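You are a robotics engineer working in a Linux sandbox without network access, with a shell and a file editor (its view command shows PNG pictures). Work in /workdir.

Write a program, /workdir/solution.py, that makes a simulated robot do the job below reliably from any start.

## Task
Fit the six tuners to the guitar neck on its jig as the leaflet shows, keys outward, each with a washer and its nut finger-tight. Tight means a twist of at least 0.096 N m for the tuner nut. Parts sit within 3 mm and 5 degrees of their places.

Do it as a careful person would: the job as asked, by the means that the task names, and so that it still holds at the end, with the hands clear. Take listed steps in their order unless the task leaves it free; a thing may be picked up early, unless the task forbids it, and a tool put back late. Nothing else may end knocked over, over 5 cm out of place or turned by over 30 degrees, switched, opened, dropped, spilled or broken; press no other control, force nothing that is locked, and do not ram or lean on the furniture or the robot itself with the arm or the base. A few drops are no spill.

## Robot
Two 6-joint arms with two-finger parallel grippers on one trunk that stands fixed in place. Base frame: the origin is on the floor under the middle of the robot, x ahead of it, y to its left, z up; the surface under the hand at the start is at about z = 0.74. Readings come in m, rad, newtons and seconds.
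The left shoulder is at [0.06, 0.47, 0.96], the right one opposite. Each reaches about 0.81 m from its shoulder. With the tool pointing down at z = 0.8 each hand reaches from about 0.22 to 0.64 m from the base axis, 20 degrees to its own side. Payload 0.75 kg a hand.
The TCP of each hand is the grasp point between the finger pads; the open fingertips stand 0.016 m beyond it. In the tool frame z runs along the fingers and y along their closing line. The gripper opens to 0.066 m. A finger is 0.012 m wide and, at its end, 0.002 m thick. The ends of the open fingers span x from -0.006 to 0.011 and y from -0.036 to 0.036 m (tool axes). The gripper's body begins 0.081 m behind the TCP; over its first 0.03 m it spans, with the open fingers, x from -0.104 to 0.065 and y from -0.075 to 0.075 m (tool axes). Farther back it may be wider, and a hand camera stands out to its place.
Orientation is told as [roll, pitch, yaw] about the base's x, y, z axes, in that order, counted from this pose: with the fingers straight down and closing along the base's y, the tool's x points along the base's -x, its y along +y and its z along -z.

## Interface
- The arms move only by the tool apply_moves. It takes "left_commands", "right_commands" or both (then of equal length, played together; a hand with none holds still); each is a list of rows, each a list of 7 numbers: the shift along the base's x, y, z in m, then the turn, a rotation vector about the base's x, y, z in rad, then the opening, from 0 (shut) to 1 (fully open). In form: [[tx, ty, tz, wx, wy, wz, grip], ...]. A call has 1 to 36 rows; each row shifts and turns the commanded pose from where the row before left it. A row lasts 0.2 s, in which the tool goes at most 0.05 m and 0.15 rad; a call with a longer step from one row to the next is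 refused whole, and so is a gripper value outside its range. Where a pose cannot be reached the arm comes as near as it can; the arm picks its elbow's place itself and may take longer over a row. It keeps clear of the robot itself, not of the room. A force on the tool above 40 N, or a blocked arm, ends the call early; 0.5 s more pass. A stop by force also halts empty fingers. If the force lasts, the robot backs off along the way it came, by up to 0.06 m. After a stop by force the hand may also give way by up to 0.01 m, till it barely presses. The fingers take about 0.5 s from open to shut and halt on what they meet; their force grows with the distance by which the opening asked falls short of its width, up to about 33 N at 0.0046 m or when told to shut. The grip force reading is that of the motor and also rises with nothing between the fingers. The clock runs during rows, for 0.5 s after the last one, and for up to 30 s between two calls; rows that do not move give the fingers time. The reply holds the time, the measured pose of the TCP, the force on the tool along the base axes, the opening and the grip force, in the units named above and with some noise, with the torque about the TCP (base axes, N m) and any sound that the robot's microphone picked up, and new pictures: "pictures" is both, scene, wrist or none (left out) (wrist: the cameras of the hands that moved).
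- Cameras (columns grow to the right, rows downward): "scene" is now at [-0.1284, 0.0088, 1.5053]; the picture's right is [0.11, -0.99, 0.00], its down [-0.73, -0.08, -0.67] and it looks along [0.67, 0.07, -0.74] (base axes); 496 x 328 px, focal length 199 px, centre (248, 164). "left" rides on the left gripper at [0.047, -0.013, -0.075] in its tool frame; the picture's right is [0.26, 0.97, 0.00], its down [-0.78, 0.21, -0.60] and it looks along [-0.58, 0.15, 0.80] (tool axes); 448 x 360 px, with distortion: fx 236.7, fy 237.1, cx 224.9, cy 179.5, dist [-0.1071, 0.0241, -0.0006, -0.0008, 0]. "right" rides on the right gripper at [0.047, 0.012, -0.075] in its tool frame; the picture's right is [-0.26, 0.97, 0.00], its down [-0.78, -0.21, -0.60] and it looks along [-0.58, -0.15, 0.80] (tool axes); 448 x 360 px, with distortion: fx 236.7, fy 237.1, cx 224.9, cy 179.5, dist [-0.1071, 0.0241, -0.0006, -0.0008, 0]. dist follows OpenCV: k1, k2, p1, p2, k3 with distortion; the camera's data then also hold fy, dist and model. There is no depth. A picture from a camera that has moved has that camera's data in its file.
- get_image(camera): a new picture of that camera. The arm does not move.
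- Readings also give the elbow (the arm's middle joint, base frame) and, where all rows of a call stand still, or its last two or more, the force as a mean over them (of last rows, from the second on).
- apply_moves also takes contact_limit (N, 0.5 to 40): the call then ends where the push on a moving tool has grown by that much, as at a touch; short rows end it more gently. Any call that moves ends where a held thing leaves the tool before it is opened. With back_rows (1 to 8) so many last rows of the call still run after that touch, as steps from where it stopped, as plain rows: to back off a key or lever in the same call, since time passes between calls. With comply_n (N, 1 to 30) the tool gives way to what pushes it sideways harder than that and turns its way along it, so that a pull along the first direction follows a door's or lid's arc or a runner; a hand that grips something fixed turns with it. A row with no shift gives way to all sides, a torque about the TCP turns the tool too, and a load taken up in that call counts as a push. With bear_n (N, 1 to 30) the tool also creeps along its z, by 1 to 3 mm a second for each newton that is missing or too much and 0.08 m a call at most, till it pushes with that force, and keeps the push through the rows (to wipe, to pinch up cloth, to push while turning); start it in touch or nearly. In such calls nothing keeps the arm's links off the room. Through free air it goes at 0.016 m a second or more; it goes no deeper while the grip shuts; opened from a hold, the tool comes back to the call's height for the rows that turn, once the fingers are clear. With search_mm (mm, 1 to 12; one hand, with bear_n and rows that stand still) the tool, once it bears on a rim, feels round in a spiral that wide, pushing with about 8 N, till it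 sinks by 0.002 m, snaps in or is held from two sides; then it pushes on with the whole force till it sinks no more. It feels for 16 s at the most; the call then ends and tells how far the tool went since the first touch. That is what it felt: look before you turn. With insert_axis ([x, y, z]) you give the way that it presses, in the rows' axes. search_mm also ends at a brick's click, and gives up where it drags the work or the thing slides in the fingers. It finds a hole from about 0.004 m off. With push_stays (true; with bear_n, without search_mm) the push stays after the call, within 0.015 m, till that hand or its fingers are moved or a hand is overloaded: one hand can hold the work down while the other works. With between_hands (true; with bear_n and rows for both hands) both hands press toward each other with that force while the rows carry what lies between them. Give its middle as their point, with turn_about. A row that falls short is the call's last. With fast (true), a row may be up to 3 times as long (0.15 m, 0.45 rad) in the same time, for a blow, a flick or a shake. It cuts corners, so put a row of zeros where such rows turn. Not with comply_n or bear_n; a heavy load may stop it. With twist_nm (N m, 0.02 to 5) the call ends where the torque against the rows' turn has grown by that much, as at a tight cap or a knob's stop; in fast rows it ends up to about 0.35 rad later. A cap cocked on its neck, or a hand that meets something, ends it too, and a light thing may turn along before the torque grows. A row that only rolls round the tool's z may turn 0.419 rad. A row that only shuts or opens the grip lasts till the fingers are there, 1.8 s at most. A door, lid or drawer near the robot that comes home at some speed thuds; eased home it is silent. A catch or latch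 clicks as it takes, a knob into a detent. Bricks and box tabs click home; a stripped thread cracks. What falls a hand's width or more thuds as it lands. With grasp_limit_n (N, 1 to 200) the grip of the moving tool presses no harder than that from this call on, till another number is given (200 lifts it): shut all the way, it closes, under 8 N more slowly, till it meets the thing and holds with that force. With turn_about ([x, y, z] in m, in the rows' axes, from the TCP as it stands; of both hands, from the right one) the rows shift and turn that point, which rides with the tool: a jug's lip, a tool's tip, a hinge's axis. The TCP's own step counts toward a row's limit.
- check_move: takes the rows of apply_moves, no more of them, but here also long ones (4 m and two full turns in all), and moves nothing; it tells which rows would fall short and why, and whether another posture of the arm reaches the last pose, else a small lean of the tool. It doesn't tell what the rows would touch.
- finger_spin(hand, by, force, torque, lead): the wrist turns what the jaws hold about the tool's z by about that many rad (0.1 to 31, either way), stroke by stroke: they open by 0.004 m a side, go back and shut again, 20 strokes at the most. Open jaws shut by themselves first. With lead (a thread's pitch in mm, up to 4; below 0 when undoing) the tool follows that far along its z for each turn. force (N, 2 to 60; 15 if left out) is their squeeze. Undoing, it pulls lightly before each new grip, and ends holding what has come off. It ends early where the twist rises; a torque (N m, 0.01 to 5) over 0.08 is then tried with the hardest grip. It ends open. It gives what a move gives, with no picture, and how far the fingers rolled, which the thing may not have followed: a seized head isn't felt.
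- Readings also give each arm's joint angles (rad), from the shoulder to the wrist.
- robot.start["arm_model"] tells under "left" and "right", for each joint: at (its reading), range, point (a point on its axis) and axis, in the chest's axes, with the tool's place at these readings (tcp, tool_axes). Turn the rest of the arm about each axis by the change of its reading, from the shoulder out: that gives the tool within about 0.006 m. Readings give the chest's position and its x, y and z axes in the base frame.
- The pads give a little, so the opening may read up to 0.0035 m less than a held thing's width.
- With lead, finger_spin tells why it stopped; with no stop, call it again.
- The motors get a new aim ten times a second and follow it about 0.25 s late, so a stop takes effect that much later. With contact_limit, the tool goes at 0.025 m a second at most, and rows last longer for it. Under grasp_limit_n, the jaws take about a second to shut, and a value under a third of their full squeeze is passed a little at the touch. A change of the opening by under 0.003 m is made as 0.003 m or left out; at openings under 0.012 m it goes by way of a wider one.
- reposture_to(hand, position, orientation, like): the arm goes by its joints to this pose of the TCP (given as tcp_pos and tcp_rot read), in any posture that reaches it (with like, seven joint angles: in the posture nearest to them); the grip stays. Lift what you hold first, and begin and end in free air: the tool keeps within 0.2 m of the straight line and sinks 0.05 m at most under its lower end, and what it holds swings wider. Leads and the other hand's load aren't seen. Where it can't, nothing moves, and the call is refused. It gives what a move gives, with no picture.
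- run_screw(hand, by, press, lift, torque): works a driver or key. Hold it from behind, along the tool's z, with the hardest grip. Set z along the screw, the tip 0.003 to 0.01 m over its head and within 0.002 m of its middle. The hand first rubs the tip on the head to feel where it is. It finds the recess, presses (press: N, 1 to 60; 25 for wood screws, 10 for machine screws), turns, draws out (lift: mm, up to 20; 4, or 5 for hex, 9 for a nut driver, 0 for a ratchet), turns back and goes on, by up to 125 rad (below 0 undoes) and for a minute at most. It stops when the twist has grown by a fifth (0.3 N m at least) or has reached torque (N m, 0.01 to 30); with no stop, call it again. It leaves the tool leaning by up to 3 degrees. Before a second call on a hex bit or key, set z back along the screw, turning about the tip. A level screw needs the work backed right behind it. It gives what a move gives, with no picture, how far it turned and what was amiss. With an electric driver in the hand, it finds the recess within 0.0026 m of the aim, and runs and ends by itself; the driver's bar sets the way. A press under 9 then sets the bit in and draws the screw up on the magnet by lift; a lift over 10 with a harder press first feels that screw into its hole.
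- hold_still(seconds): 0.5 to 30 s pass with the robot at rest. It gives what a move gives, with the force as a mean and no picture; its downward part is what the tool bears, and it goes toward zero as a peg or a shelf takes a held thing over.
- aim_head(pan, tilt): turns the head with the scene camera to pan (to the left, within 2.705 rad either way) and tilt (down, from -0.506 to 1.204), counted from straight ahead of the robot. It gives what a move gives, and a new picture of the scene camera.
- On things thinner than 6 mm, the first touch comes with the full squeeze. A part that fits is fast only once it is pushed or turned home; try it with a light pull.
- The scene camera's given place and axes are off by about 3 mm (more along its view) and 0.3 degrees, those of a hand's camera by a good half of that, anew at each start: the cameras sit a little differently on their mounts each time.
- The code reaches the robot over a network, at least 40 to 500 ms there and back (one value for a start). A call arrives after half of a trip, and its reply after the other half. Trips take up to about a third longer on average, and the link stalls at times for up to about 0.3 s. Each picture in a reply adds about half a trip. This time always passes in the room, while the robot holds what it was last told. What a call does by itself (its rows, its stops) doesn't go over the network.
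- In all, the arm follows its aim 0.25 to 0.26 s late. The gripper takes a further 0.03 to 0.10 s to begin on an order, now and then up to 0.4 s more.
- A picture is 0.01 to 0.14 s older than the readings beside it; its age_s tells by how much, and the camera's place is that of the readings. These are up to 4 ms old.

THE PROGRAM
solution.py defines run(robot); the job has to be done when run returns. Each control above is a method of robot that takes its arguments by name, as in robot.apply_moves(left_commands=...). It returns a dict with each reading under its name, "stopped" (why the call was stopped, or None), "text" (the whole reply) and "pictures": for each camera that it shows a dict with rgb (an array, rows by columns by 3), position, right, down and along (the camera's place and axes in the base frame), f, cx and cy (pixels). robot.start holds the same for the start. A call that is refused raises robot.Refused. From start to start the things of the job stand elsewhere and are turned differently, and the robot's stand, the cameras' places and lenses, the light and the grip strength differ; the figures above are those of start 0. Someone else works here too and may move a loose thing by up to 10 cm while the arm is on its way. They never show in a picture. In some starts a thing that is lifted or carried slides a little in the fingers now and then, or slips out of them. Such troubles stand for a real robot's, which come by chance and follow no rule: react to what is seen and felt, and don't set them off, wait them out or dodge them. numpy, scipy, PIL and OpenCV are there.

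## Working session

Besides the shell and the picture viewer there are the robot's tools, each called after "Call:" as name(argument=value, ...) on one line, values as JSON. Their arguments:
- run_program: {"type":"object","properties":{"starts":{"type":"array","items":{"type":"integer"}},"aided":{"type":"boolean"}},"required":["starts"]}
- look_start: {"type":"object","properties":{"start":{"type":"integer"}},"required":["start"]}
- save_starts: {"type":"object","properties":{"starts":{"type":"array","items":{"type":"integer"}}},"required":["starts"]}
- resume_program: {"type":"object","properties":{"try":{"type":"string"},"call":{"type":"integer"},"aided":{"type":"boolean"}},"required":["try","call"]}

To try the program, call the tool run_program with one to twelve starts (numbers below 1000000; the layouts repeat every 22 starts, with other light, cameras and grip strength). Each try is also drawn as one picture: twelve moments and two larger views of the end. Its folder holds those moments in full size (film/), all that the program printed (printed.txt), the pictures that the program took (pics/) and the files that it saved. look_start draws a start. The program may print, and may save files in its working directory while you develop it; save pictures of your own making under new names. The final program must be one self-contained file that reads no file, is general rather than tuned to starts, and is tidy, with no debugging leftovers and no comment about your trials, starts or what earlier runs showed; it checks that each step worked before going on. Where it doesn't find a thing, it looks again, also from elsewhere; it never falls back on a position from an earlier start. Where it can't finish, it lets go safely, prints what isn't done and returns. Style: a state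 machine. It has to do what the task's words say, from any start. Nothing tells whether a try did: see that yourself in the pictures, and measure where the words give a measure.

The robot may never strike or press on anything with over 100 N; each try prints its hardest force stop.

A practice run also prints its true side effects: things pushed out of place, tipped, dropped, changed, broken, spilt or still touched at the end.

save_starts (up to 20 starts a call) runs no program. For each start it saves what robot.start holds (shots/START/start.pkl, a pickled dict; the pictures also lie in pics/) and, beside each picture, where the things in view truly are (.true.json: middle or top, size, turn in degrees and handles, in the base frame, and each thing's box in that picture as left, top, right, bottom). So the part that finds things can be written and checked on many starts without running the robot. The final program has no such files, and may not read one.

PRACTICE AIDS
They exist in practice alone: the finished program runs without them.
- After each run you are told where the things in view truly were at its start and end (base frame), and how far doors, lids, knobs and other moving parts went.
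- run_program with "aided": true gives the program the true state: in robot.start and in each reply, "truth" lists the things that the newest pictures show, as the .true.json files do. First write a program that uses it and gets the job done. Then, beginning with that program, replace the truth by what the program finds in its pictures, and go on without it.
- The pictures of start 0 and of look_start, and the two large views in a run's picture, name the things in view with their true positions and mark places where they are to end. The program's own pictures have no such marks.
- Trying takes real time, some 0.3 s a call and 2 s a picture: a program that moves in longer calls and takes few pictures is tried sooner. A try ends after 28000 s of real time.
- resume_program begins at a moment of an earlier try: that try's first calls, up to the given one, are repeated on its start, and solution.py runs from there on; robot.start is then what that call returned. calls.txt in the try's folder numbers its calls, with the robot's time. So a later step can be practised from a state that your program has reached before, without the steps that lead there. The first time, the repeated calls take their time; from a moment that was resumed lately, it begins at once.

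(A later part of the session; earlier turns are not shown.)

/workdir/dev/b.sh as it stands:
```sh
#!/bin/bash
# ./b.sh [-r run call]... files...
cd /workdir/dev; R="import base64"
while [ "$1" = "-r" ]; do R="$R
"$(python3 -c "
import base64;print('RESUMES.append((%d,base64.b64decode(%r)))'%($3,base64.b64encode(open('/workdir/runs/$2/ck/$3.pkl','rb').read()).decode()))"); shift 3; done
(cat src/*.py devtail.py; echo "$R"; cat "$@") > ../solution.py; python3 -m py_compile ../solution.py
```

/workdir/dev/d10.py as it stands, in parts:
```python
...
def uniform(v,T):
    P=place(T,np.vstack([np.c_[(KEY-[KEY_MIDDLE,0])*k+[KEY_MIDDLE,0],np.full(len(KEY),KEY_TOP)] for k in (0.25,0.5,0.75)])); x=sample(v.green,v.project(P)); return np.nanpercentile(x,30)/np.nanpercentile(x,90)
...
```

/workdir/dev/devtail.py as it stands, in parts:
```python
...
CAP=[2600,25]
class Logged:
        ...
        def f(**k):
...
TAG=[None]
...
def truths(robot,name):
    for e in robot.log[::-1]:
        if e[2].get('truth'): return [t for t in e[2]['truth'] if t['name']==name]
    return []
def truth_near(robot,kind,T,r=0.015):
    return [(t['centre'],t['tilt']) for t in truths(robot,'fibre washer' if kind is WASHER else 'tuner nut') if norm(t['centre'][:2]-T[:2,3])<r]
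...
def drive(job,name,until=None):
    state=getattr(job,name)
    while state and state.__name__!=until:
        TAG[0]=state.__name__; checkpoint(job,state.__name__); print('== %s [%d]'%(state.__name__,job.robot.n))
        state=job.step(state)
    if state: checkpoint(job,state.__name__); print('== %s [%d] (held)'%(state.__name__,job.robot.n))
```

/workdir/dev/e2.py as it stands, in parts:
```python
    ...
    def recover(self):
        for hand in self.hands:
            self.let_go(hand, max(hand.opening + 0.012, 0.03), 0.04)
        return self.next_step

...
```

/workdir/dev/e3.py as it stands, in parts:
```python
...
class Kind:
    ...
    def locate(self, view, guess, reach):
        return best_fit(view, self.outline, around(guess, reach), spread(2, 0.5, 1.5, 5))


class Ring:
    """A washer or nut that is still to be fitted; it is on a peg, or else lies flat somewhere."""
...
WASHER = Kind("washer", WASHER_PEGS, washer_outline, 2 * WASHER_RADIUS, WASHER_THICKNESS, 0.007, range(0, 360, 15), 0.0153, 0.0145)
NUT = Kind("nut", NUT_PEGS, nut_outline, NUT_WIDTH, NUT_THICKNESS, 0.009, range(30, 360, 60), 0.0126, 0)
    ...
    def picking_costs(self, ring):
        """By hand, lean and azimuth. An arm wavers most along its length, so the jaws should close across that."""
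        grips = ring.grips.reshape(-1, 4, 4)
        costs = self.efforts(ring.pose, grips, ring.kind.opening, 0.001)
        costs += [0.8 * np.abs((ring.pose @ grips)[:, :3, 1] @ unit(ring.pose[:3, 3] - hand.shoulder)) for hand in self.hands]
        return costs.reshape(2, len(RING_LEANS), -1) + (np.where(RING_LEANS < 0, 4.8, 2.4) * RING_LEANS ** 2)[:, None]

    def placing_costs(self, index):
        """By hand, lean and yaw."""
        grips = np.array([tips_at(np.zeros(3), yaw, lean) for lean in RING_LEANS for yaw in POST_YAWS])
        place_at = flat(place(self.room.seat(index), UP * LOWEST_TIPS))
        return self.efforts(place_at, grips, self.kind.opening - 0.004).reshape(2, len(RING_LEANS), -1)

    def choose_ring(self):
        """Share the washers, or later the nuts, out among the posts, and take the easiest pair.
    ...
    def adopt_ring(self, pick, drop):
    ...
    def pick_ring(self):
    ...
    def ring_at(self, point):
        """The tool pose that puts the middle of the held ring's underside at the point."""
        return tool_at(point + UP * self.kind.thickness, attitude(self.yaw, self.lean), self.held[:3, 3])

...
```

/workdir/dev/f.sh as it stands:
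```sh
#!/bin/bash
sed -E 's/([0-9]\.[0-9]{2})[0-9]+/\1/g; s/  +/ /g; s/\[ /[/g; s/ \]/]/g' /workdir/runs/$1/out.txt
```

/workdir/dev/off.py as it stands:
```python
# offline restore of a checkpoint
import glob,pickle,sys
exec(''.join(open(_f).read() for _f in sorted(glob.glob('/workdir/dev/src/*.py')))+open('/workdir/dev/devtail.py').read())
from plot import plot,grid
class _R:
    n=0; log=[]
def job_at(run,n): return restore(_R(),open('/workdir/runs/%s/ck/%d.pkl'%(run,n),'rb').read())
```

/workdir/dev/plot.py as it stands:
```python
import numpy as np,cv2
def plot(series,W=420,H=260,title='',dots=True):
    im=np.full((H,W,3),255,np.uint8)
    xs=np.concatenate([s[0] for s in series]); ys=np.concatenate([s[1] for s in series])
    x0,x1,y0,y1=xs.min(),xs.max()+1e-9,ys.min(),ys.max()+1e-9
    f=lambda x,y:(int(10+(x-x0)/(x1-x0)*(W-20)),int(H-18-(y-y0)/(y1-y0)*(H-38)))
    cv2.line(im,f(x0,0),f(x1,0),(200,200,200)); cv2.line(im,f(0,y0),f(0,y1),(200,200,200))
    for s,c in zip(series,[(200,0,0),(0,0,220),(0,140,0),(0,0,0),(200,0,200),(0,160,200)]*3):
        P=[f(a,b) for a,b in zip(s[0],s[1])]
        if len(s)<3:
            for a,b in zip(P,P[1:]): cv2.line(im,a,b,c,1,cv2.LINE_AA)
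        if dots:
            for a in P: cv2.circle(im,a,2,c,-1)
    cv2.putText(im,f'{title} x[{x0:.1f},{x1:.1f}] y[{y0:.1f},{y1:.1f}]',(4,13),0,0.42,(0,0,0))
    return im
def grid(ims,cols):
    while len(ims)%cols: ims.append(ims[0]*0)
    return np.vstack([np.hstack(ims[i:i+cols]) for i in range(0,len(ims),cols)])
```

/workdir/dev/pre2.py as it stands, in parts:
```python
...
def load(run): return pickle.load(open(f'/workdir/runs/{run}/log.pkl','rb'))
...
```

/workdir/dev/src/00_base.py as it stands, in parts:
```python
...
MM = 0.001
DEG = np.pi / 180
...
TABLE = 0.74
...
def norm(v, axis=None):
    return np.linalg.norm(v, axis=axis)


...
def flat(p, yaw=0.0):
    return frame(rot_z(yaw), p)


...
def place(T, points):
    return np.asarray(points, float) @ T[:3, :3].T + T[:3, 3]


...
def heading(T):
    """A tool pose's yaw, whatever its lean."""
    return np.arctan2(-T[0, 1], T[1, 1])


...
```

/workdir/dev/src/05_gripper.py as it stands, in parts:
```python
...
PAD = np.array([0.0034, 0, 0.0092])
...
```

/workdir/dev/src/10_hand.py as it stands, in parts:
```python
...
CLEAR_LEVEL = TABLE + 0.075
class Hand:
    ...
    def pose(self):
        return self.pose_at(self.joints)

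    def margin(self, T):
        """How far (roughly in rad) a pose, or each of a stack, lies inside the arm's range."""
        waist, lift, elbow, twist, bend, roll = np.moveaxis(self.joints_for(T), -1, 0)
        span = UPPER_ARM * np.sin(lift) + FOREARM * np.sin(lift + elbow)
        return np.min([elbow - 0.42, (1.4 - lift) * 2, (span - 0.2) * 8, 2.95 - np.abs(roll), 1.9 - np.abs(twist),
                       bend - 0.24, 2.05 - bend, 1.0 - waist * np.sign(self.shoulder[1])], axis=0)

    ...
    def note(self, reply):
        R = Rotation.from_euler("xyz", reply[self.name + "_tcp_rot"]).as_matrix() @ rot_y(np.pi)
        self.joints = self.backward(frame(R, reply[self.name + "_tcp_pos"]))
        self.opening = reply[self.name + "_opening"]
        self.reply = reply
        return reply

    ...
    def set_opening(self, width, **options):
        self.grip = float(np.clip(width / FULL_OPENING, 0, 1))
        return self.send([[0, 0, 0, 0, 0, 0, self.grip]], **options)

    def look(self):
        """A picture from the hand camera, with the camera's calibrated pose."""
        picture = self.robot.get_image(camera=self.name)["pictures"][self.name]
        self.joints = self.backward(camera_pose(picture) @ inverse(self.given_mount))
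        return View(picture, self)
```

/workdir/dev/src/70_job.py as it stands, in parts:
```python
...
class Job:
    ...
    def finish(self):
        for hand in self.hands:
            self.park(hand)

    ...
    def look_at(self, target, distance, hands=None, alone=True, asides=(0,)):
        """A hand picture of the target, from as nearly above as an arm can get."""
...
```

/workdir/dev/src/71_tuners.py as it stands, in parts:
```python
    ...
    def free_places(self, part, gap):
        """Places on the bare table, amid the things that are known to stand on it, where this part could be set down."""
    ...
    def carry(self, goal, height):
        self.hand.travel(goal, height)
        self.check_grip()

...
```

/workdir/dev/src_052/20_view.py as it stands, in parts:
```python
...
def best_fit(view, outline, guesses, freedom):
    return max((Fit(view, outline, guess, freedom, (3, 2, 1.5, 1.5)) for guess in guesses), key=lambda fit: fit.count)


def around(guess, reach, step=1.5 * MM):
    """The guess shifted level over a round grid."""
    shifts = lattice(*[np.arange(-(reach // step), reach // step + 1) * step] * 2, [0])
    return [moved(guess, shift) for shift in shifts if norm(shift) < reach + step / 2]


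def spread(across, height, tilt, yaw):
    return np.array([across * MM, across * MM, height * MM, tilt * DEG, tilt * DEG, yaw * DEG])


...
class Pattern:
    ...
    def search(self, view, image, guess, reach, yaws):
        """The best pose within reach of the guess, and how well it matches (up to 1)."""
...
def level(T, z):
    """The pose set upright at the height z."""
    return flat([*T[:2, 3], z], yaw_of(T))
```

```bash
cd /workdir/dev && cat > x3.py <<'EOF'
CAP[0]=900
@dev
def run(job,name):
    drive(job,name,'choose_tuner')
    room,robot=job.room,job.robot; rng=np.random.default_rng(int(room.plate[0,3]*1e5)); room.neck_place=room.neck
    def drop(kind,p):
        hand=job.hand; goal=job.ring_at(np.r_[p,TABLE+0.078]); job.carry(goal,CLEAR_LEVEL)
        TAG[0]='held'; v=hand.look(); g=hand.pose@job.held; fit=kind.locate(v,g,1.6*MM)
        print('CARRIED',kind.name,round(fit.share,2),(fit.pose-g)[:3,3]*1e3,truth_near(robot,kind,g),'op %.1f'%(hand.opening*1e3))
        before=[t['centre'] for t in truths(robot,'fibre washer' if kind is WASHER else 'tuner nut') if t['centre'][2]<0.79]
        hand.set_opening(0.03); job.held=None; robot.hold_still(seconds=1); TAG[0]='dropped'
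        job.look_at(np.r_[p,TABLE],0.17)
        ts=[t for t in truths(robot,'fibre washer' if kind is WASHER else 'tuner nut') if all(norm(np.array(t['centre'])-r.pose[:3,3])>0.006 for r in room.rings) and all(norm(np.array(t['centre'])-c)>0.004 for c in gone)]
        t=min(ts,key=lambda t:norm(t['centre'][:2]-p),default=None)
        print('LANDED',kind.name,None if t is None else (round(norm(t['centre'][:2]-p)*1e3),t['centre'],t['tilt'])); TAG[0]=None
        return t
    gone=[]
    for k in range(12):
        kind=NUT if k<6 else WASHER
        room.washers=list(range(6)) if kind is NUT else [s for s in range(6) if s!=k%6]; room.nuts=[s for s in range(6) if s!=k%6]
        try:
            job.choose_ring(); TAG[0]='pick'; print('== pick',robot.n)
            if job.pick_ring().__name__=='put_ring_off': print('MISSED peg'); continue
            P=[p for p in job.free_places(job.ring.pose,0.05) if job.hand.margin(job.ring_at(np.r_[p,TABLE+0.078]))>0.05 and all(norm(p-c[:2])>0.05 for c in gone)]
            if not P:
                job.yaw=heading(job.hand.pose); P=[p for p in job.free_places(job.ring.pose,0.04) if job.hand.margin(job.ring_at(np.r_[p,TABLE+0.078]))>0.02]
            t=drop(kind,P[rng.integers(len(P))])
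            if t is None: continue
            if 20<t['tilt']<160 or t['centre'][2]>0.746: gone.append(np.array(t['centre'])); continue
            ring=Ring(kind,pose=flat([*(t['centre'][:2]+rng.normal(0,0.001,2)),TABLE+kind.thickness],t['yaw']*DEG))
            if kind is NUT:
                v=job.look_at(ring.pose[:3,3],0.15); fit=best_fit(v,nut_outline,[T@flat((0,0,0),y*DEG) for T in around(ring.pose,3.1*MM) for y in (0,20,40)],spread(2,0.5,1,8)); ring.pose=level(fit.pose,TABLE+kind.thickness)
            room.rings.append(ring); job.ring=ring; job.spot=None
            pick=job.picking_costs(ring); pick+=rng.uniform(0,2,pick.shape[:2])[...,None]
            job.adopt_ring(pick,np.where(np.isfinite(job.placing_costs(job.seat)),0,3.0)); TAG[0]='flatpick'; print('== flatpick',robot.n)
            if job.pick_ring().__name__=='put_ring_off':
                print('MISSED flat'); room.rings.remove(ring); gone.append(np.array(t['centre'])); continue
            job.yaw=heading(job.hand.pose)
            target=room.board[:2,3]+rng.uniform(-0.05,0.05,2) if k>=9 else room.plate[:2,3]+rng.uniform(-0.07,0.07,2) if k%3==0 else ring.pose[:2,3]
            if job.hand.margin(job.ring_at(np.r_[target,TABLE+0.078]))<0.02: target=ring.pose[:2,3]
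            t=drop(kind,target)
            if t: gone.append(np.array(t['centre']))
        except (Trouble,ValueError) as e:
            print('!! TROUBLE',e,robot.n); job.recover()
    job.finish()
EOF
./b.sh x3.py
```

```text
(no output)
```

Call:
run_program(starts=[0,1,3,5,6,9,12,16], aided=true)

```text
start 0: the program ran to its end; ended at 768 s after 542 calls; force stops 0; side effects: none; picture: runs/054_start0/film.png
truly, at the start (base frame, m): guitar neck middle [0.379, 0.163, 0.754], turned -88.0 degrees; tuner middle [0.489, -0.468, 0.762], turned -85.0 degrees; tuner middle [0.569, -0.462, 0.762], turned 33.0 degrees; fibre washer middle [0.616, -0.27, 0.761], turned -91.0 degrees; tuner middle [0.502, -0.208, 0.762], turned -17.0 degrees; fibre washer middle [0.65, -0.271, 0.761], turned -91.0 degrees; tuner middle [0.483, -0.285, 0.762], turned 69.0 degrees; fibre washer middle [0.581, -0.303, 0.761], turned -91.0 degrees; tuner middle [0.4, -0.276, 0.762], turned 143.0 degrees; fibre washer middle [0.615, -0.304, 0.761], turned -91.0 degrees; tuner middle [0.72, -0.256, 0.762], turned 58.0 degrees; fibre washer middle [0.649, -0.305, 0.761], turned -91.0 degrees; tuner nut middle [0.58, -0.337, 0.763], turned -91.0 degrees; tuner nut middle [0.614, -0.338, 0.763], turned -91.0 degrees; tuner nut middle [0.648, -0.339, 0.763], turned -91.0 degrees; tuner nut middle [0.579, -0.371, 0.763], turned -91.0 degrees
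truly, at the end (base frame, m): guitar neck middle [0.379, 0.163, 0.754], turned -88.0 degrees; tuner middle [0.489, -0.468, 0.762], turned -85.0 degrees; tuner middle [0.569, -0.462, 0.762], turned 33.0 degrees; fibre washer middle [0.503, -0.407, 0.742], turned -90.0 degrees; tuner middle [0.502, -0.208, 0.762], turned -17.0 degrees; tuner middle [0.4, -0.276, 0.762], turned 143.0 degrees; tuner nut middle [0.4, -0.357, 0.743], turned 88.0 degrees; peg board middle [0.54, -0.343, 0.76], turned -80.0 degrees

start 1: the program ran to its end; ended at 750 s after 442 calls; force stops 0; side effects: none; picture: runs/054_start1/film.png
truly, at the start (base frame, m): guitar neck middle [0.348, 0.151, 0.754], turned -93.0 degrees; tuner middle [0.695, -0.251, 0.762], turned 125.0 degrees; fibre washer middle [0.533, -0.182, 0.761], turned -91.0 degrees; tuner middle [0.307, -0.289, 0.762], turned 9.0 degrees; fibre washer middle [0.567, -0.183, 0.761], turned -91.0 degrees; tuner middle [0.409, -0.438, 0.762], turned 70.0 degrees; fibre washer middle [0.601, -0.184, 0.761], turned -91.0 degrees; tuner middle [0.365, -0.317, 0.762], turned 168.0 degrees; fibre washer middle [0.532, -0.216, 0.761], turned -91.0 degrees; tuner middle [0.434, -0.366, 0.762], turned -119.0 degrees; fibre washer middle [0.566, -0.217, 0.761], turned -91.0 degrees; tuner middle [0.588, -0.389, 0.762], turned 11.0 degrees; fibre washer middle [0.6, -0.218, 0.761], turned -91.0 degrees; tuner nut middle [0.531, -0.25, 0.763], turned -91.0 degrees; tuner nut middle [0.565, -0.251, 0.763], turned -91.0 degrees; tuner nut middle [0.599, -0.252, 0.763], turned -91.0 degrees
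truly, at the end (base frame, m):

start 3: the program ran to its end; ended at 933 s after 531 calls; force stops 1, the hardest at 46 N; side effects: none; picture: runs/054_start3/film.png
truly, at the start (base frame, m): guitar neck middle [0.329, 0.247, 0.754], turned -87.0 degrees; tuner middle [0.5, -0.215, 0.762], turned -131.0 degrees; fibre washer middle [0.624, -0.213, 0.761], turned -119.0 degrees; tuner middle [0.37, -0.218, 0.762], turned -21.0 degrees; fibre washer middle [0.653, -0.229, 0.761], turned -119.0 degrees; tuner middle [0.341, -0.141, 0.762], turned 159.0 degrees; fibre washer middle [0.683, -0.246, 0.761], turned -119.0 degrees; tuner middle [0.393, -0.29, 0.762], turned -32.0 degrees; fibre washer middle [0.607, -0.243, 0.761], turned -119.0 degrees; tuner middle [0.483, -0.365, 0.762], turned -168.0 degrees; fibre washer middle [0.637, -0.259, 0.761], turned -119.0 degrees; tuner middle [0.422, -0.395, 0.762], turned -156.0 degrees; tuner nut middle [0.591, -0.272, 0.763], turned -119.0 degrees; tuner nut middle [0.62, -0.289, 0.763], turned -119.0 degrees; tuner nut middle [0.65, -0.305, 0.763], turned -119.0 degrees; tuner nut middle [0.574, -0.302, 0.763], turned -119.0 degrees
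truly, at the end (base frame, m): guitar neck middle [0.329, 0.247, 0.754], turned -87.0 degrees; tuner middle [0.5, -0.215, 0.762], turned -131.0 degrees; fibre washer middle [0.509, -0.147, 0.741], turned 100.0 degrees; tuner middle [0.37, -0.218, 0.762], turned -21.0 degrees; fibre washer middle [0.482, -0.273, 0.748], turned -108.0 degrees; tuner middle [0.341, -0.141, 0.762], turned 159.0 degrees; tuner middle [0.393, -0.29, 0.762], turned -32.0 degrees; fibre washer middle [0.457, -0.249, 0.741], turned -113.0 degrees; tuner middle [0.483, -0.365, 0.762], turned -168.0 degrees; fibre washer middle [0.492, -0.276, 0.744], turned -113.0 degrees; tuner middle [0.422, -0.396, 0.762], turned -155.0 degrees; tuner nut middle [0.391, -0.372, 0.743], turned -144.0 degrees; tuner nut middle [0.479, -0.271, 0.743], turned 122.0 degrees; tuner nut middle [0.489, -0.292, 0.743], turned -28.0 degrees; tuner nut middle [0.526, -0.178, 0.743], turned -60.0 degrees

start 5: the program ran to its end; ended at 520 s after 320 calls; force stops 0; side effects: none; picture: runs/054_start5/film.png
truly, at the start (base frame, m): guitar neck middle [0.292, 0.199, 0.754], turned -93.0 degrees; tuner middle [0.687, -0.204, 0.762], turned 50.0 degrees; fibre washer middle [0.483, -0.224, 0.761], turned -98.0 degrees; tuner middle [0.566, -0.026, 0.762], turned 162.0 degrees; fibre washer middle [0.517, -0.229, 0.761], turned -98.0 degrees; tuner middle [0.478, -0.448, 0.762], turned -65.0 degrees; fibre washer middle [0.55, -0.234, 0.761], turned -98.0 degrees; tuner middle [0.416, -0.462, 0.762], turned 158.0 degrees; fibre washer middle [0.478, -0.258, 0.761], turned -98.0 degrees; tuner middle [0.266, -0.191, 0.762], turned -96.0 degrees; fibre washer middle [0.512, -0.263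, 0.761], turned -98.0 degrees; tuner middle [0.266, -0.324, 0.762], turned 155.0 degrees; fibre washer middle [0.546, -0.268, 0.761], turned -98.0 degrees; tuner nut middle [0.473, -0.292, 0.763], turned -98.0 degrees; tuner nut middle [0.507, -0.296, 0.763], turned -98.0 degrees; tuner nut middle [0.541, -0.301, 0.763], turned -98.0 degrees
truly, at the end (base frame, m): guitar neck middle [0.292, 0.199, 0.754], turned -93.0 degrees; tuner middle [0.687, -0.204, 0.762], turned 50.0 degrees; fibre washer middle [0.347, -0.413, 0.741], turned 125.0 degrees; tuner middle [0.566, -0.026, 0.762], turned 162.0 degrees; fibre washer middle [0.359, -0.249, 0.745], turned 128.0 degrees; tuner middle [0.478, -0.448, 0.762], turned -65.0 degrees; fibre washer middle [0.377, -0.39, 0.741], turned -82.0 degrees; tuner middle [0.416, -0.462, 0.762], turned 158.0 degrees; fibre washer middle [0.383, -0.276, 0.741], turned -5.0 degrees; tuner middle [0.266, -0.191, 0.762], turned -96.0 degrees; fibre washer middle [0.349, -0.362, 0.741], turned -94.0 degrees; tuner middle [0.266, -0.324, 0.762], turned 155.0 degrees; fibre washer middle [0.379, -0.356, 0.741], turned -57.0 degrees; tuner nut middle [0.303, -0.298, 0.747], turned 66.0 degrees; tuner nut middle [0.623, -0.258, 0.743], turned 90.0 degrees; tuner nut middle [0.331, -0.333, 0.747], turned 97.0 degrees

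start 6: the program ran to its end; ended at 943 s after 565 calls; force stops 0; side effects: none; picture: runs/054_start6/film.png
truly, at the start (base frame, m): guitar neck middle [0.235, 0.383, 0.754], turned -90.0 degrees; fibre washer middle [0.455, -0.08, 0.761], turned -88.0 degrees; tuner middle [0.277, 0.006, 0.762], turned -173.0 degrees; fibre washer middle [0.489, -0.079, 0.761], turned -88.0 degrees; tuner middle [0.23, -0.174, 0.762], turned -79.0 degrees; fibre washer middle [0.523, -0.078, 0.761], turned -88.0 degrees; tuner middle [0.216, -0.278, 0.762], turned -74.0 degrees; fibre washer middle [0.456, -0.114, 0.761], turned -88.0 degrees; tuner middle [0.227, -0.095, 0.762], turned -86.0 degrees; fibre washer middle [0.49, -0.113, 0.761], turned -88.0 degrees; tuner middle [0.603, -0.084, 0.762], turned -3.0 degrees; fibre washer middle [0.524, -0.112, 0.761], turned -88.0 degrees; tuner nut middle [0.457, -0.148, 0.763], turned -88.0 degrees; tuner nut middle [0.491, -0.147, 0.763], turned -88.0 degrees; tuner nut middle [0.525, -0.145, 0.763], turned -88.0 degrees; tuner nut middle [0.459, -0.182, 0.763], turned -88.0 degrees
truly, at the end (base frame, m): guitar neck middle [0.235, 0.383, 0.754], turned -90.0 degrees; tuner middle [0.277, 0.006, 0.762], turned -173.0 degrees; tuner middle [0.23, -0.174, 0.762], turned -79.0 degrees; fibre washer middle [0.354, -0.007, 0.741], turned -158.0 degrees; tuner middle [0.216, -0.278, 0.762], turned -74.0 degrees; fibre washer middle [0.32, -0.168, 0.741], turned -158.0 degrees; tuner middle [0.227, -0.095, 0.762], turned -86.0 degrees; tuner middle [0.603, -0.084, 0.762], turned -3.0 degrees; tuner nut middle [0.32, -0.092, 0.747], turned -80.0 degrees; tuner nut middle [0.489, 0.007, 0.743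], turned 95.0 degrees; tuner leaflet middle [0.611, 0.325, 0.873], turned -74.0 degrees

start 9: the program ran to its end; ended at 775 s after 498 calls; force stops 0; side effects: none; picture: runs/054_start9/film.png
truly, at the start (base frame, m): guitar neck middle [0.304, 0.206, 0.754], turned -92.0 degrees; tuner middle [0.328, -0.352, 0.762], turned -112.0 degrees; fibre washer middle [0.543, -0.282, 0.761], turned -101.0 degrees; tuner middle [0.604, -0.479, 0.762], turned -106.0 degrees; fibre washer middle [0.577, -0.288, 0.761], turned -101.0 degrees; tuner middle [0.293, -0.224, 0.762], turned -79.0 degrees; fibre washer middle [0.61, -0.295, 0.761], turned -101.0 degrees; tuner middle [0.564, 0.029, 0.762], turned 19.0 degrees; fibre washer middle [0.537, -0.315, 0.761], turned -101.0 degrees; tuner middle [0.587, -0.088, 0.762], turned 60.0 degrees; fibre washer middle [0.57, -0.321, 0.761], turned -101.0 degrees; tuner middle [0.395, -0.41, 0.762], turned -143.0 degrees; fibre washer middle [0.604, -0.328, 0.761], turned -101.0 degrees; tuner nut middle [0.53, -0.348, 0.763], turned -101.0 degrees; tuner nut middle [0.564, -0.355, 0.763], turned -101.0 degrees; tuner nut middle [0.597, -0.361, 0.763], turned -101.0 degrees
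truly, at the end (base frame, m): guitar neck middle [0.304, 0.206, 0.754], turned -92.0 degrees; tuner middle [0.328, -0.352, 0.762], turned -112.0 degrees; tuner middle [0.604, -0.479, 0.762], turned -106.0 degrees; tuner middle [0.293, -0.224, 0.762], turned -79.0 degrees; tuner middle [0.564, 0.029, 0.762], turned 19.0 degrees; tuner middle [0.587, -0.088, 0.762], turned 60.0 degrees; fibre washer middle [0.417, -0.328, 0.741], turned 60.0 degrees; tuner middle [0.395, -0.41, 0.762], turned -143.0 degrees; peg board middle [0.565, -0.339, 0.752], turned -101.0 degrees; tail block middle [0.408, 0.845, 0.76], turned 0.0 degrees; short brace middle [0.358, 0.888, 0.745], turned 0.0 degrees

start 12: the program ran to its end; ended at 739 s after 513 calls; force stops 0; side effects: none; picture: runs/054_start12/film.png
truly, at the start (base frame, m): guitar neck middle [0.264, 0.281, 0.754], turned -90.0 degrees; tuner middle [0.288, -0.153, 0.762], turned 168.0 degrees; tuner middle [0.348, -0.222, 0.762], turned -84.0 degrees; tuner middle [0.35, -0.304, 0.762], turned 136.0 degrees; tuner middle [0.265, -0.282, 0.762], turned 62.0 degrees; tuner middle [0.581, -0.007, 0.762], turned 139.0 degrees; tuner middle [0.594, -0.37, 0.762], turned -144.0 degrees
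truly, at the end (base frame, m): guitar neck middle [0.264, 0.281, 0.754], turned -90.0 degrees; tuner middle [0.294, -0.094, 0.762], turned 169.0 degrees; tuner middle [0.348, -0.222, 0.762], turned -84.0 degrees; tuner middle [0.35, -0.304, 0.762], turned 136.0 degrees; tuner middle [0.265, -0.282, 0.762], turned 62.0 degrees; tuner middle [0.581, -0.007, 0.762], turned 139.0 degrees; tuner middle [0.594, -0.37, 0.762], turned -144.0 degrees; fibre washer middle [0.418, -0.22, 0.741], turned 146.0 degrees; tuner nut middle [0.413, -0.272, 0.747], turned 119.0 degrees

start 16: the program ran to its end; ended at 664 s after 445 calls; force stops 0; side effects: none; picture: runs/054_start16/film.png
truly, at the start (base frame, m): guitar neck middle [0.346, 0.233, 0.754], turned -94.0 degrees; tuner middle [0.617, 0.016, 0.762], turned 4.0 degrees; fibre washer middle [0.587, -0.229, 0.761], turned -102.0 degrees; tuner middle [0.443, -0.303, 0.762], turned -16.0 degrees; fibre washer middle [0.62, -0.236, 0.761], turned -102.0 degrees; tuner middle [0.392, -0.331, 0.762], turned 8.0 degrees; fibre washer middle [0.653, -0.243, 0.761], turned -102.0 degrees; tuner middle [0.364, -0.169, 0.762], turned -151.0 degrees; fibre washer middle [0.58, -0.262, 0.761], turned -102.0 degrees; tuner middle [0.424, -0.244, 0.762], turned -73.0 degrees; fibre washer middle [0.613, -0.269, 0.761], turned -102.0 degrees; tuner middle [0.609, -0.101, 0.762], turned -40.0 degrees; fibre washer middle [0.646, -0.276, 0.761], turned -102.0 degrees; tuner nut middle [0.573, -0.295, 0.763], turned -102.0 degrees; tuner nut middle [0.606, -0.302, 0.763], turned -102.0 degrees; tuner nut middle [0.64, -0.309, 0.763], turned -102.0 degrees
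truly, at the end (base frame, m): guitar neck middle [0.346, 0.233, 0.754], turned -94.0 degrees; tuner middle [0.617, 0.016, 0.762], turned 4.0 degrees; tuner middle [0.443, -0.303, 0.762], turned -16.0 degrees; tuner middle [0.392, -0.331, 0.762], turned 8.0 degrees; tuner middle [0.364, -0.169, 0.762], turned -151.0 degrees; tuner middle [0.424, -0.244, 0.762], turned -73.0 degrees; tuner middle [0.609, -0.101, 0.762], turned -40.0 degrees; peg board middle [0.598, -0.284, 0.752], turned -101.0 degrees
```

```bash
cd /workdir/dev && cat > x3a.py <<'EOF'
import sys,glob,re
import numpy as np
R=[]
for d in sorted(glob.glob('/workdir/runs/%s*'%sys.argv[1])):
    cur=None
    for l in open(d+'/out.txt'):
        l=re.sub(' +',' ',l.strip()).replace('[ ','[').replace(' ]',']')
        if l.startswith('plan washer') or l.startswith('plan nut'):
            w=l.split(); cur=dict(s=d.split('start')[1],kind=w[1],hand=w[3][0],lean=int(w[w.index('lean')+1]),src='flat' if ' flat' in l else 'peg',ev=[]); R.append(cur)
        elif cur is None: continue
        elif l.startswith('== '): cur['n']=l.split()[-1]
        elif l.startswith('near'): cur['near']=float(l.split()[2]); cur['off']=np.round(np.array(re.search(r'\[(.*?)\]',l).group(1).split(),float),1)
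        elif l.startswith('shut'): cur['calls']=int(l.split()[1]); cur['e']=np.round(np.array(re.search(r'\[(.*?)\]',l).group(1).split(),float),1); cur['op']=float(re.search(r'op ([\d.]+)',l).group(1)); cur['t0']=re.findall(r'\], (\d+)\)',l)
        elif l.startswith('lifted'): cur['t1']=re.findall(r'([\d.]+)\], (\d+)\)',l); cur['board']=l.split()[-1]
        elif l.startswith('CARRIED'): cur['sh']=float(l.split()[2]); cur['t2']=re.findall(r'\], (\d+)\)',l)
        elif l.startswith('LANDED'): cur['land']=l.split(' ',2)[2]
        elif l.startswith(('MISSED','!!','Trace')) or 'stopped' in l and "['" not in l: cur['ev'].append(l[:60])
if __name__=='__main__':
  for kind in ('washer','nut'):
    for src in ('peg','flat'):
        Q=[r for r in R if r['kind']==kind and r['src']==src]; tl=lambda r:max([min(int(x),abs(180-int(x))) for x in r.get('t2',[])[:1]+r.get('t0',[])[:1]] or [0])
        good=[r for r in Q if 'sh' in r and tl(r)<=8 and not r['ev'] and r.get('board','[]') in('[]','[0.752]')]
        print('##',kind,src,len(Q),'good',len(good),'calls',np.median([r['calls'] for r in good]),'op',np.percentile([r['op'] for r in good],[0,50,100]),'near',np.percentile([r['near'] for r in good],[0,50]),'held',np.percentile([r['sh'] for r in good],[0,50]))
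        for r in Q:
            if not any(r is g for g in good): print('  ',r['s'],r.get('n'),r['hand'],r['lean'],r.get('near'),r.get('off'),r.get('e'),r.get('op'),r.get('t0'),r.get('t1'),r.get('board'),r.get('t2'),r['ev'][:1])
EOF
python3 x3a.py 054 | cut -c1-190
```

```text
## washer peg 46 good 34 calls 10.5 op [16.2 16.8 18.1] near [0.46 0.72] held [0.61 0.92]
   0 454 r 22 0.75 [ 0.8 -0.5 -0.4] [ 1.   1.  -1.9] 16.8 ['0'] [('0.767', '4')] [0.756] ['17'] []
   0 506 r -12 0.56 [ 5.7 -1.5 -0.1] [-0.3 -1.4 -0.2] 16.0 ['17'] [('0.779', '18')] [0.76] ['18'] []
   1 326 r 22 0.67 [-1.2 -0.9 -0.3] [-1.5 -1.1  0.6] 14.1 ['33'] None None None ['MISSED peg']
   1 417 r -12 0.75 [-0.8  0.5 -0.3] [ 0.5 -0.2 -0.1] 16.2 ['9'] [('0.776', '9')] [0.752] ['9'] []
   16 340 r 22 0.66 [-0.1 -0.6 -0.4] [-1.4  0.4  1. ] 16.8 ['16'] [('0.772', '16')] [] None ['[365] apply_moves stopped: stopped in row 5 (right hand): th']
   16 400 r 22 0.77 [-0.4 -0.3 -0.3] [ 1.2 -0.1 -1.4] 17.0 ['12'] [('0.766', '11')] [] ['0', '11'] []
   16 423 r 22 0.75 [-0.6 -1.6 -0.4] [ 0.5  0.3 -0. ] 16.3 ['0'] [('0.767', '1')] [0.752] ['33', '1'] []
   3 457 r -12 0.72 [ 1.3  0.1 -0.4] [1.5 0.1 0.6] 17.5 ['2'] [('0.776', '3')] [] ['12', '2', '28'] []
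   5 169 r 12 0.75 [-0.6 -0.5 -0.2] [ 0.1  0.4 -0.4] 17.0 ['14'] [('0.773', '14')] [] ['14'] []
   6 375 l 30 0.64 [-0.4  0.3 -0.4] [-1.3 -2.1 -0.3] 17.0 ['16'] [('0.768', '16')] [0.752] None ['[409] apply_moves stopped: stopped in row 5 (left hand): the']
   6 537 r 22 0.79 [ 1.2  0.9 -0.2] [-0.4 -1.5  0.6] 17.0 ['16'] [('0.771', '17')] [0.752] None ['[559] apply_moves stopped: stopped in row 17 (right hand): t']
   9 289 r -12 0.48 [-1.7 -0.3  0.1] [1.3 0.8 1.3] 15.0 ['20'] None None None ['MISSED peg']
## washer flat 34 good 10 calls 6.0 op [16.1 16.2 16.5] near [0.43 0.84] held [0.15 0.93]
   0 339 r 30 0.79 [ 2.8 -2.2  0.1] [-1.9 -2.6  4.1] 14.9 ['0'] None None None ['MISSED flat']
   0 377 r 12 0.23 [ 2.2 -4.9  0. ] None None None None None None ['MISSED flat']
   0 402 r 22 0.76 [ 4.7 -3.6  0. ] [ 3.8 -4.2  3.9] 12.2 [] None None None ['MISSED flat']
   0 486 r 30 0.87 [ 7.  -1.8  0. ] [-1.4 -6.   3.8] 16.4 ['180'] [('0.752', '179')] [0.76] ['179'] []
   0 521 r 22 0.74 [ 4.5 -4.9  0. ] [ 1.9 -6.6  4. ] 16.2 ['179'] [('0.746', '179')] [0.76] ['179'] []
   1 366 r 22 0.79 [0.4 2.7 0.2] [-2.4  0.9  3.2] 14.7 ['180'] None None None ['MISSED flat']
   16 293 r 22 0.79 [ 4.   4.5 -0.2] [-3.7 -4.2  3.6] 14.2 ['0'] None None None ['MISSED flat']
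   16 396 r -22 0.31 [ 0.4  6.  -0. ] None None None None None None ['MISSED flat']
   16 442 r 0 0.28 [-0.1  2.5  0.1] None None None None None None ['MISSED flat']
   3 380 r 22 0.54 [ 1.4 -0.4  0.2] [4.3 2.1 3.4] 14.0 [] None None None ['MISSED flat']
   3 473 r 12 0.79 [ 3.2 -0.2 -0.1] None None None None None None ['[489] apply_moves stopped: stopped in row 1 (right hand): th']
   3 496 r 12 0.9 [ 3.3 -0.2 -0.2] [-3.  -3.3  3.4] 15.4 ['0'] None None None ['MISSED peg']
   3 508 r 12 0.87 [ 1.6  2.7 -0. ] [-3.8 -1.8  4. ] 16.9 ['1'] None None None ['[525] apply_moves stopped: stopped in row 3 (right hand): th']
   5 186 r 12 0.08 [-4.2  1.4  0. ] None None None None None None ['MISSED flat']
   5 216 r 12 0.08 [-0.6 -2.1 -0. ] None None None None None None ['MISSED flat']
   5 238 r 30 0.05 [-2.5 -1.5  0. ] None None None None None None ['MISSED flat']
   5 258 r 22 0.05 [-2.5 -2.9  0. ] None None None None None None ['MISSED flat']
   5 317 r -12 0.07 [-4.7  1.5  0. ] None None None None None None ['MISSED flat']
   6 433 l -22 0.72 [-1.1  1.7 -0.1] [-3.1 -3.8  3.6] 14.9 [] None None None ['MISSED flat']
   6 483 r 22 0.89 [-1.1  0.  -0. ] [-2.8 -0.1  4.2] 15.1 ['180'] None None None ['MISSED flat']
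   6 520 r 22 0.87 [ 0.1  1.4 -0. ] [-4.6 -0.1  4.4] 16.2 ['0'] None None None ['[530] apply_moves stopped: stopped in row 3 (right hand): th']
   9 331 r -12 0.48 [-3.1 -4.1 -0.1] [-3.6  3.6  3.8] 16.2 ['0'] None None None ['[344] apply_moves stopped: stopped in row 3 (right hand): th']
   9 375 r 12 0.7 [-4.9 -2.1 -0.2] [-2.1 -5.4  4. ] 16.4 ['9'] [('0.756', '9')] [0.752] ['10'] []
   9 408 r 22 0.62 [-2.9  0.6  0.1] [-1.  -0.   4.4] 17.2 ['0'] [('0.741', '0')] [0.752] None ['!! TROUBLE a part slipped out of the fingers 420']
## nut peg 48 good 47 calls 9.0 op [13.5 13.7 13.8] near [0.74 0.88] held [0.69 0.83]
   0 245 r -12 0.96 [ 0.1 -0.6 -0.1] [ 1.3 -0.4 -0.4] 13.7 ['0'] [('0.774', '1')] [0.752] ['90', '2'] []
## nut flat 28 good 26 calls 7.0 op [13.5 13.7 13.9] near [0.83 0.95] held [0.47 0.82]
   0 272 r 22 1.0 [ 3.2 -0.1 -0.1] [-1.   1.8  3.7] 13.7 ['90', '0'] [('0.747', '90'), ('0.754', '1')] [0.752] ['1'] []
   5 103 r 12 0.13 [-0.1 -0.2  0. ] None None None None None None ['MISSED flat']
```

```bash
cd /workdir/dev && for s in 0 6 9 16; do ./f.sh 054_start$s | grep -A3 "^== flatpick" | grep -E "down|shut" | paste - - | cut -c1-95 | sed 's/\[(\[.*//' | tail -5; done; python3 - <<'EOF'
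exec(open('off.py').read())
# shake at grip changes against model-free history
L=pickle.load(open('/workdir/runs/054_start6/log.pkl','rb'))
job,_=job_at('054_start6',max(int(f.split('/')[-1][:-4]) for f in glob.glob('/workdir/runs/054_start6/ck/*')))
h=job.right
for n in range(538,559):
    k,a,o=L[n]
    if 'right_commands' not in a: continue
    h.note(o); p=place(h.pose,PAD); r=np.array(a['right_commands'])
    print(n,len(r),(r.sum(0)[:3]*1e3).round(1),'%.0f'%(r[-1,6]*66),(p*1e3).round(1),'%.1f'%(h.opening*1e3))
EOF
```

```text
 down 4 [1.43 -0.09 0.08] 2	 shut 8 [-1.92 -2.57 4.06] op 14.9 
 down 4 [2.43 0.03 0.06] 2	 shut 8 [3.81 -4.22 3.91] op 12.2 []
 down 3 [-0.05 0.22 0.08] 2	 shut 6 [-4.88 -2.61 3.99] op 16.2 
 down 3 [-0.22 0.29 0.28] 2	 shut 6 [-1.38 -5.96 3.84] op 16.4 
 down 3 [2.35 -0.27 -0.02] 2	 shut 9 [1.89 -6.58 3.96] op 16.2 
 down 3 [0.4 0.69 -0.29] 2	 shut 6 [-1.38 2.14 4.32] op 13.8 
 down 3 [0.89 -0.97 0.7] 2	 shut 7 [2.09 -4.85 3.22] op 16.5 
 down 3 [0.74 -1.97 0.15] 2	 shut 7 [-3.14 -3.83 3.55] op 14.9 []
 down 4 [0.85 1.2 -0.24] 2	 shut 7 [-2.81 -0.13 4.16] op 15.1 
 down 3 [0.58 0.35 -0.19] 2	 shut 6 [-4.57 -0.14 4.41] op 16.2 
 down 4 [1.57 0.35 0.2] 2	 shut 8 [-3.61 3.59 3.81] op 16.2 
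 down 3 [0.02 -0.29 0.16] 2	 shut 6 [-2.09 -5.4 4.03] op 16.4 
 down 3 [0.18 -0.21 -0.04] 2	 shut 7 [-0.95 -0.05 4.4] op 17.2 
 down 3 [-0.56 -0.55 -0.11] 2	 shut 6 [1.43 2.57 3.92] op 16.2 
 down 3 [0.28 -0.22 -0.1] 2	 shut 6 [-2.8 -4.72 4.41] op 16.4 
 down 3 [0.6 0.87 0.1] 2	 shut 6 [2.7 -2.45 3.57] op 13.7 
 down 3 [4.36 1.94 3.37] 2	 shut 5 [-3.67 -1.77 3.95] op 13.7 
 down 4 [1.43 0.16 -0.08] 2	 shut 11 [-3.74 -4.22 3.64] op 14.2 
538 16 [-18.9  16.1 -74.7] 29 [ 448.  -119.9  779.6] 30.0
540 1 [ 1.6 10.5  1.6] 29 [ 451.3 -118.   777.1] 30.0
541 1 [-0.2  1.2  4.3] 29 [ 450.9 -116.8  778.6] 30.0
542 1 [ 1.1 -6.6  1.1] 29 [ 450.  -117.1  777.2] 30.0
543 1 [ -2.9  -3.7 -24. ] 29 [ 448.2 -118.2  762.2] 30.0
544 1 [4.  3.5 3.1] 29 [ 449.3 -118.5  761. ] 30.0
545 1 [-3.3  4.9  2.9] 29 [ 450.  -118.8  762.9] 30.0
546 1 [-2.4 -2.   0.2] 29 [ 449.5 -118.1  762.3] 30.0
547 1 [0. 0. 0.] 22 [ 448.3 -117.6  761.9] 21.9
548 1 [ 7.1 -1.7  1.4] 22 [ 449.7 -119.   761.9] 21.9
549 1 [-3.8  4.2 -0.5] 22 [ 450.4 -119.5  762.7] 21.9
550 1 [-0.8  1.   0.2] 22 [ 448.8 -118.2  762.7] 21.9
551 1 [ 3.9 -3.5 -0.7] 22 [ 449.2 -117.3  763. ] 21.9
552 1 [-1.7 -2.8  2.3] 22 [ 449.2 -117.2  762.7] 21.9
553 1 [ 0.2 -0.4  2.6] 22 [ 448.8 -118.7  761.8] 21.9
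554 1 [-0.9  5.3 -4.2] 22 [ 449.7 -117.8  763.3] 21.9
555 1 [ 0.9 -5.7  0.6] 22 [ 449.5 -117.8  762. ] 21.9
556 1 [0. 0. 0.] 26 [ 449.1 -118.6  761.8] 25.9
557 1 [0. 0. 0.] 14 [ 449.  -119.6  761.8] 17.0
558 2 [ 0.2  4.7 17.8] 14 [ 448.6 -121.5  770.1] 17.0
```

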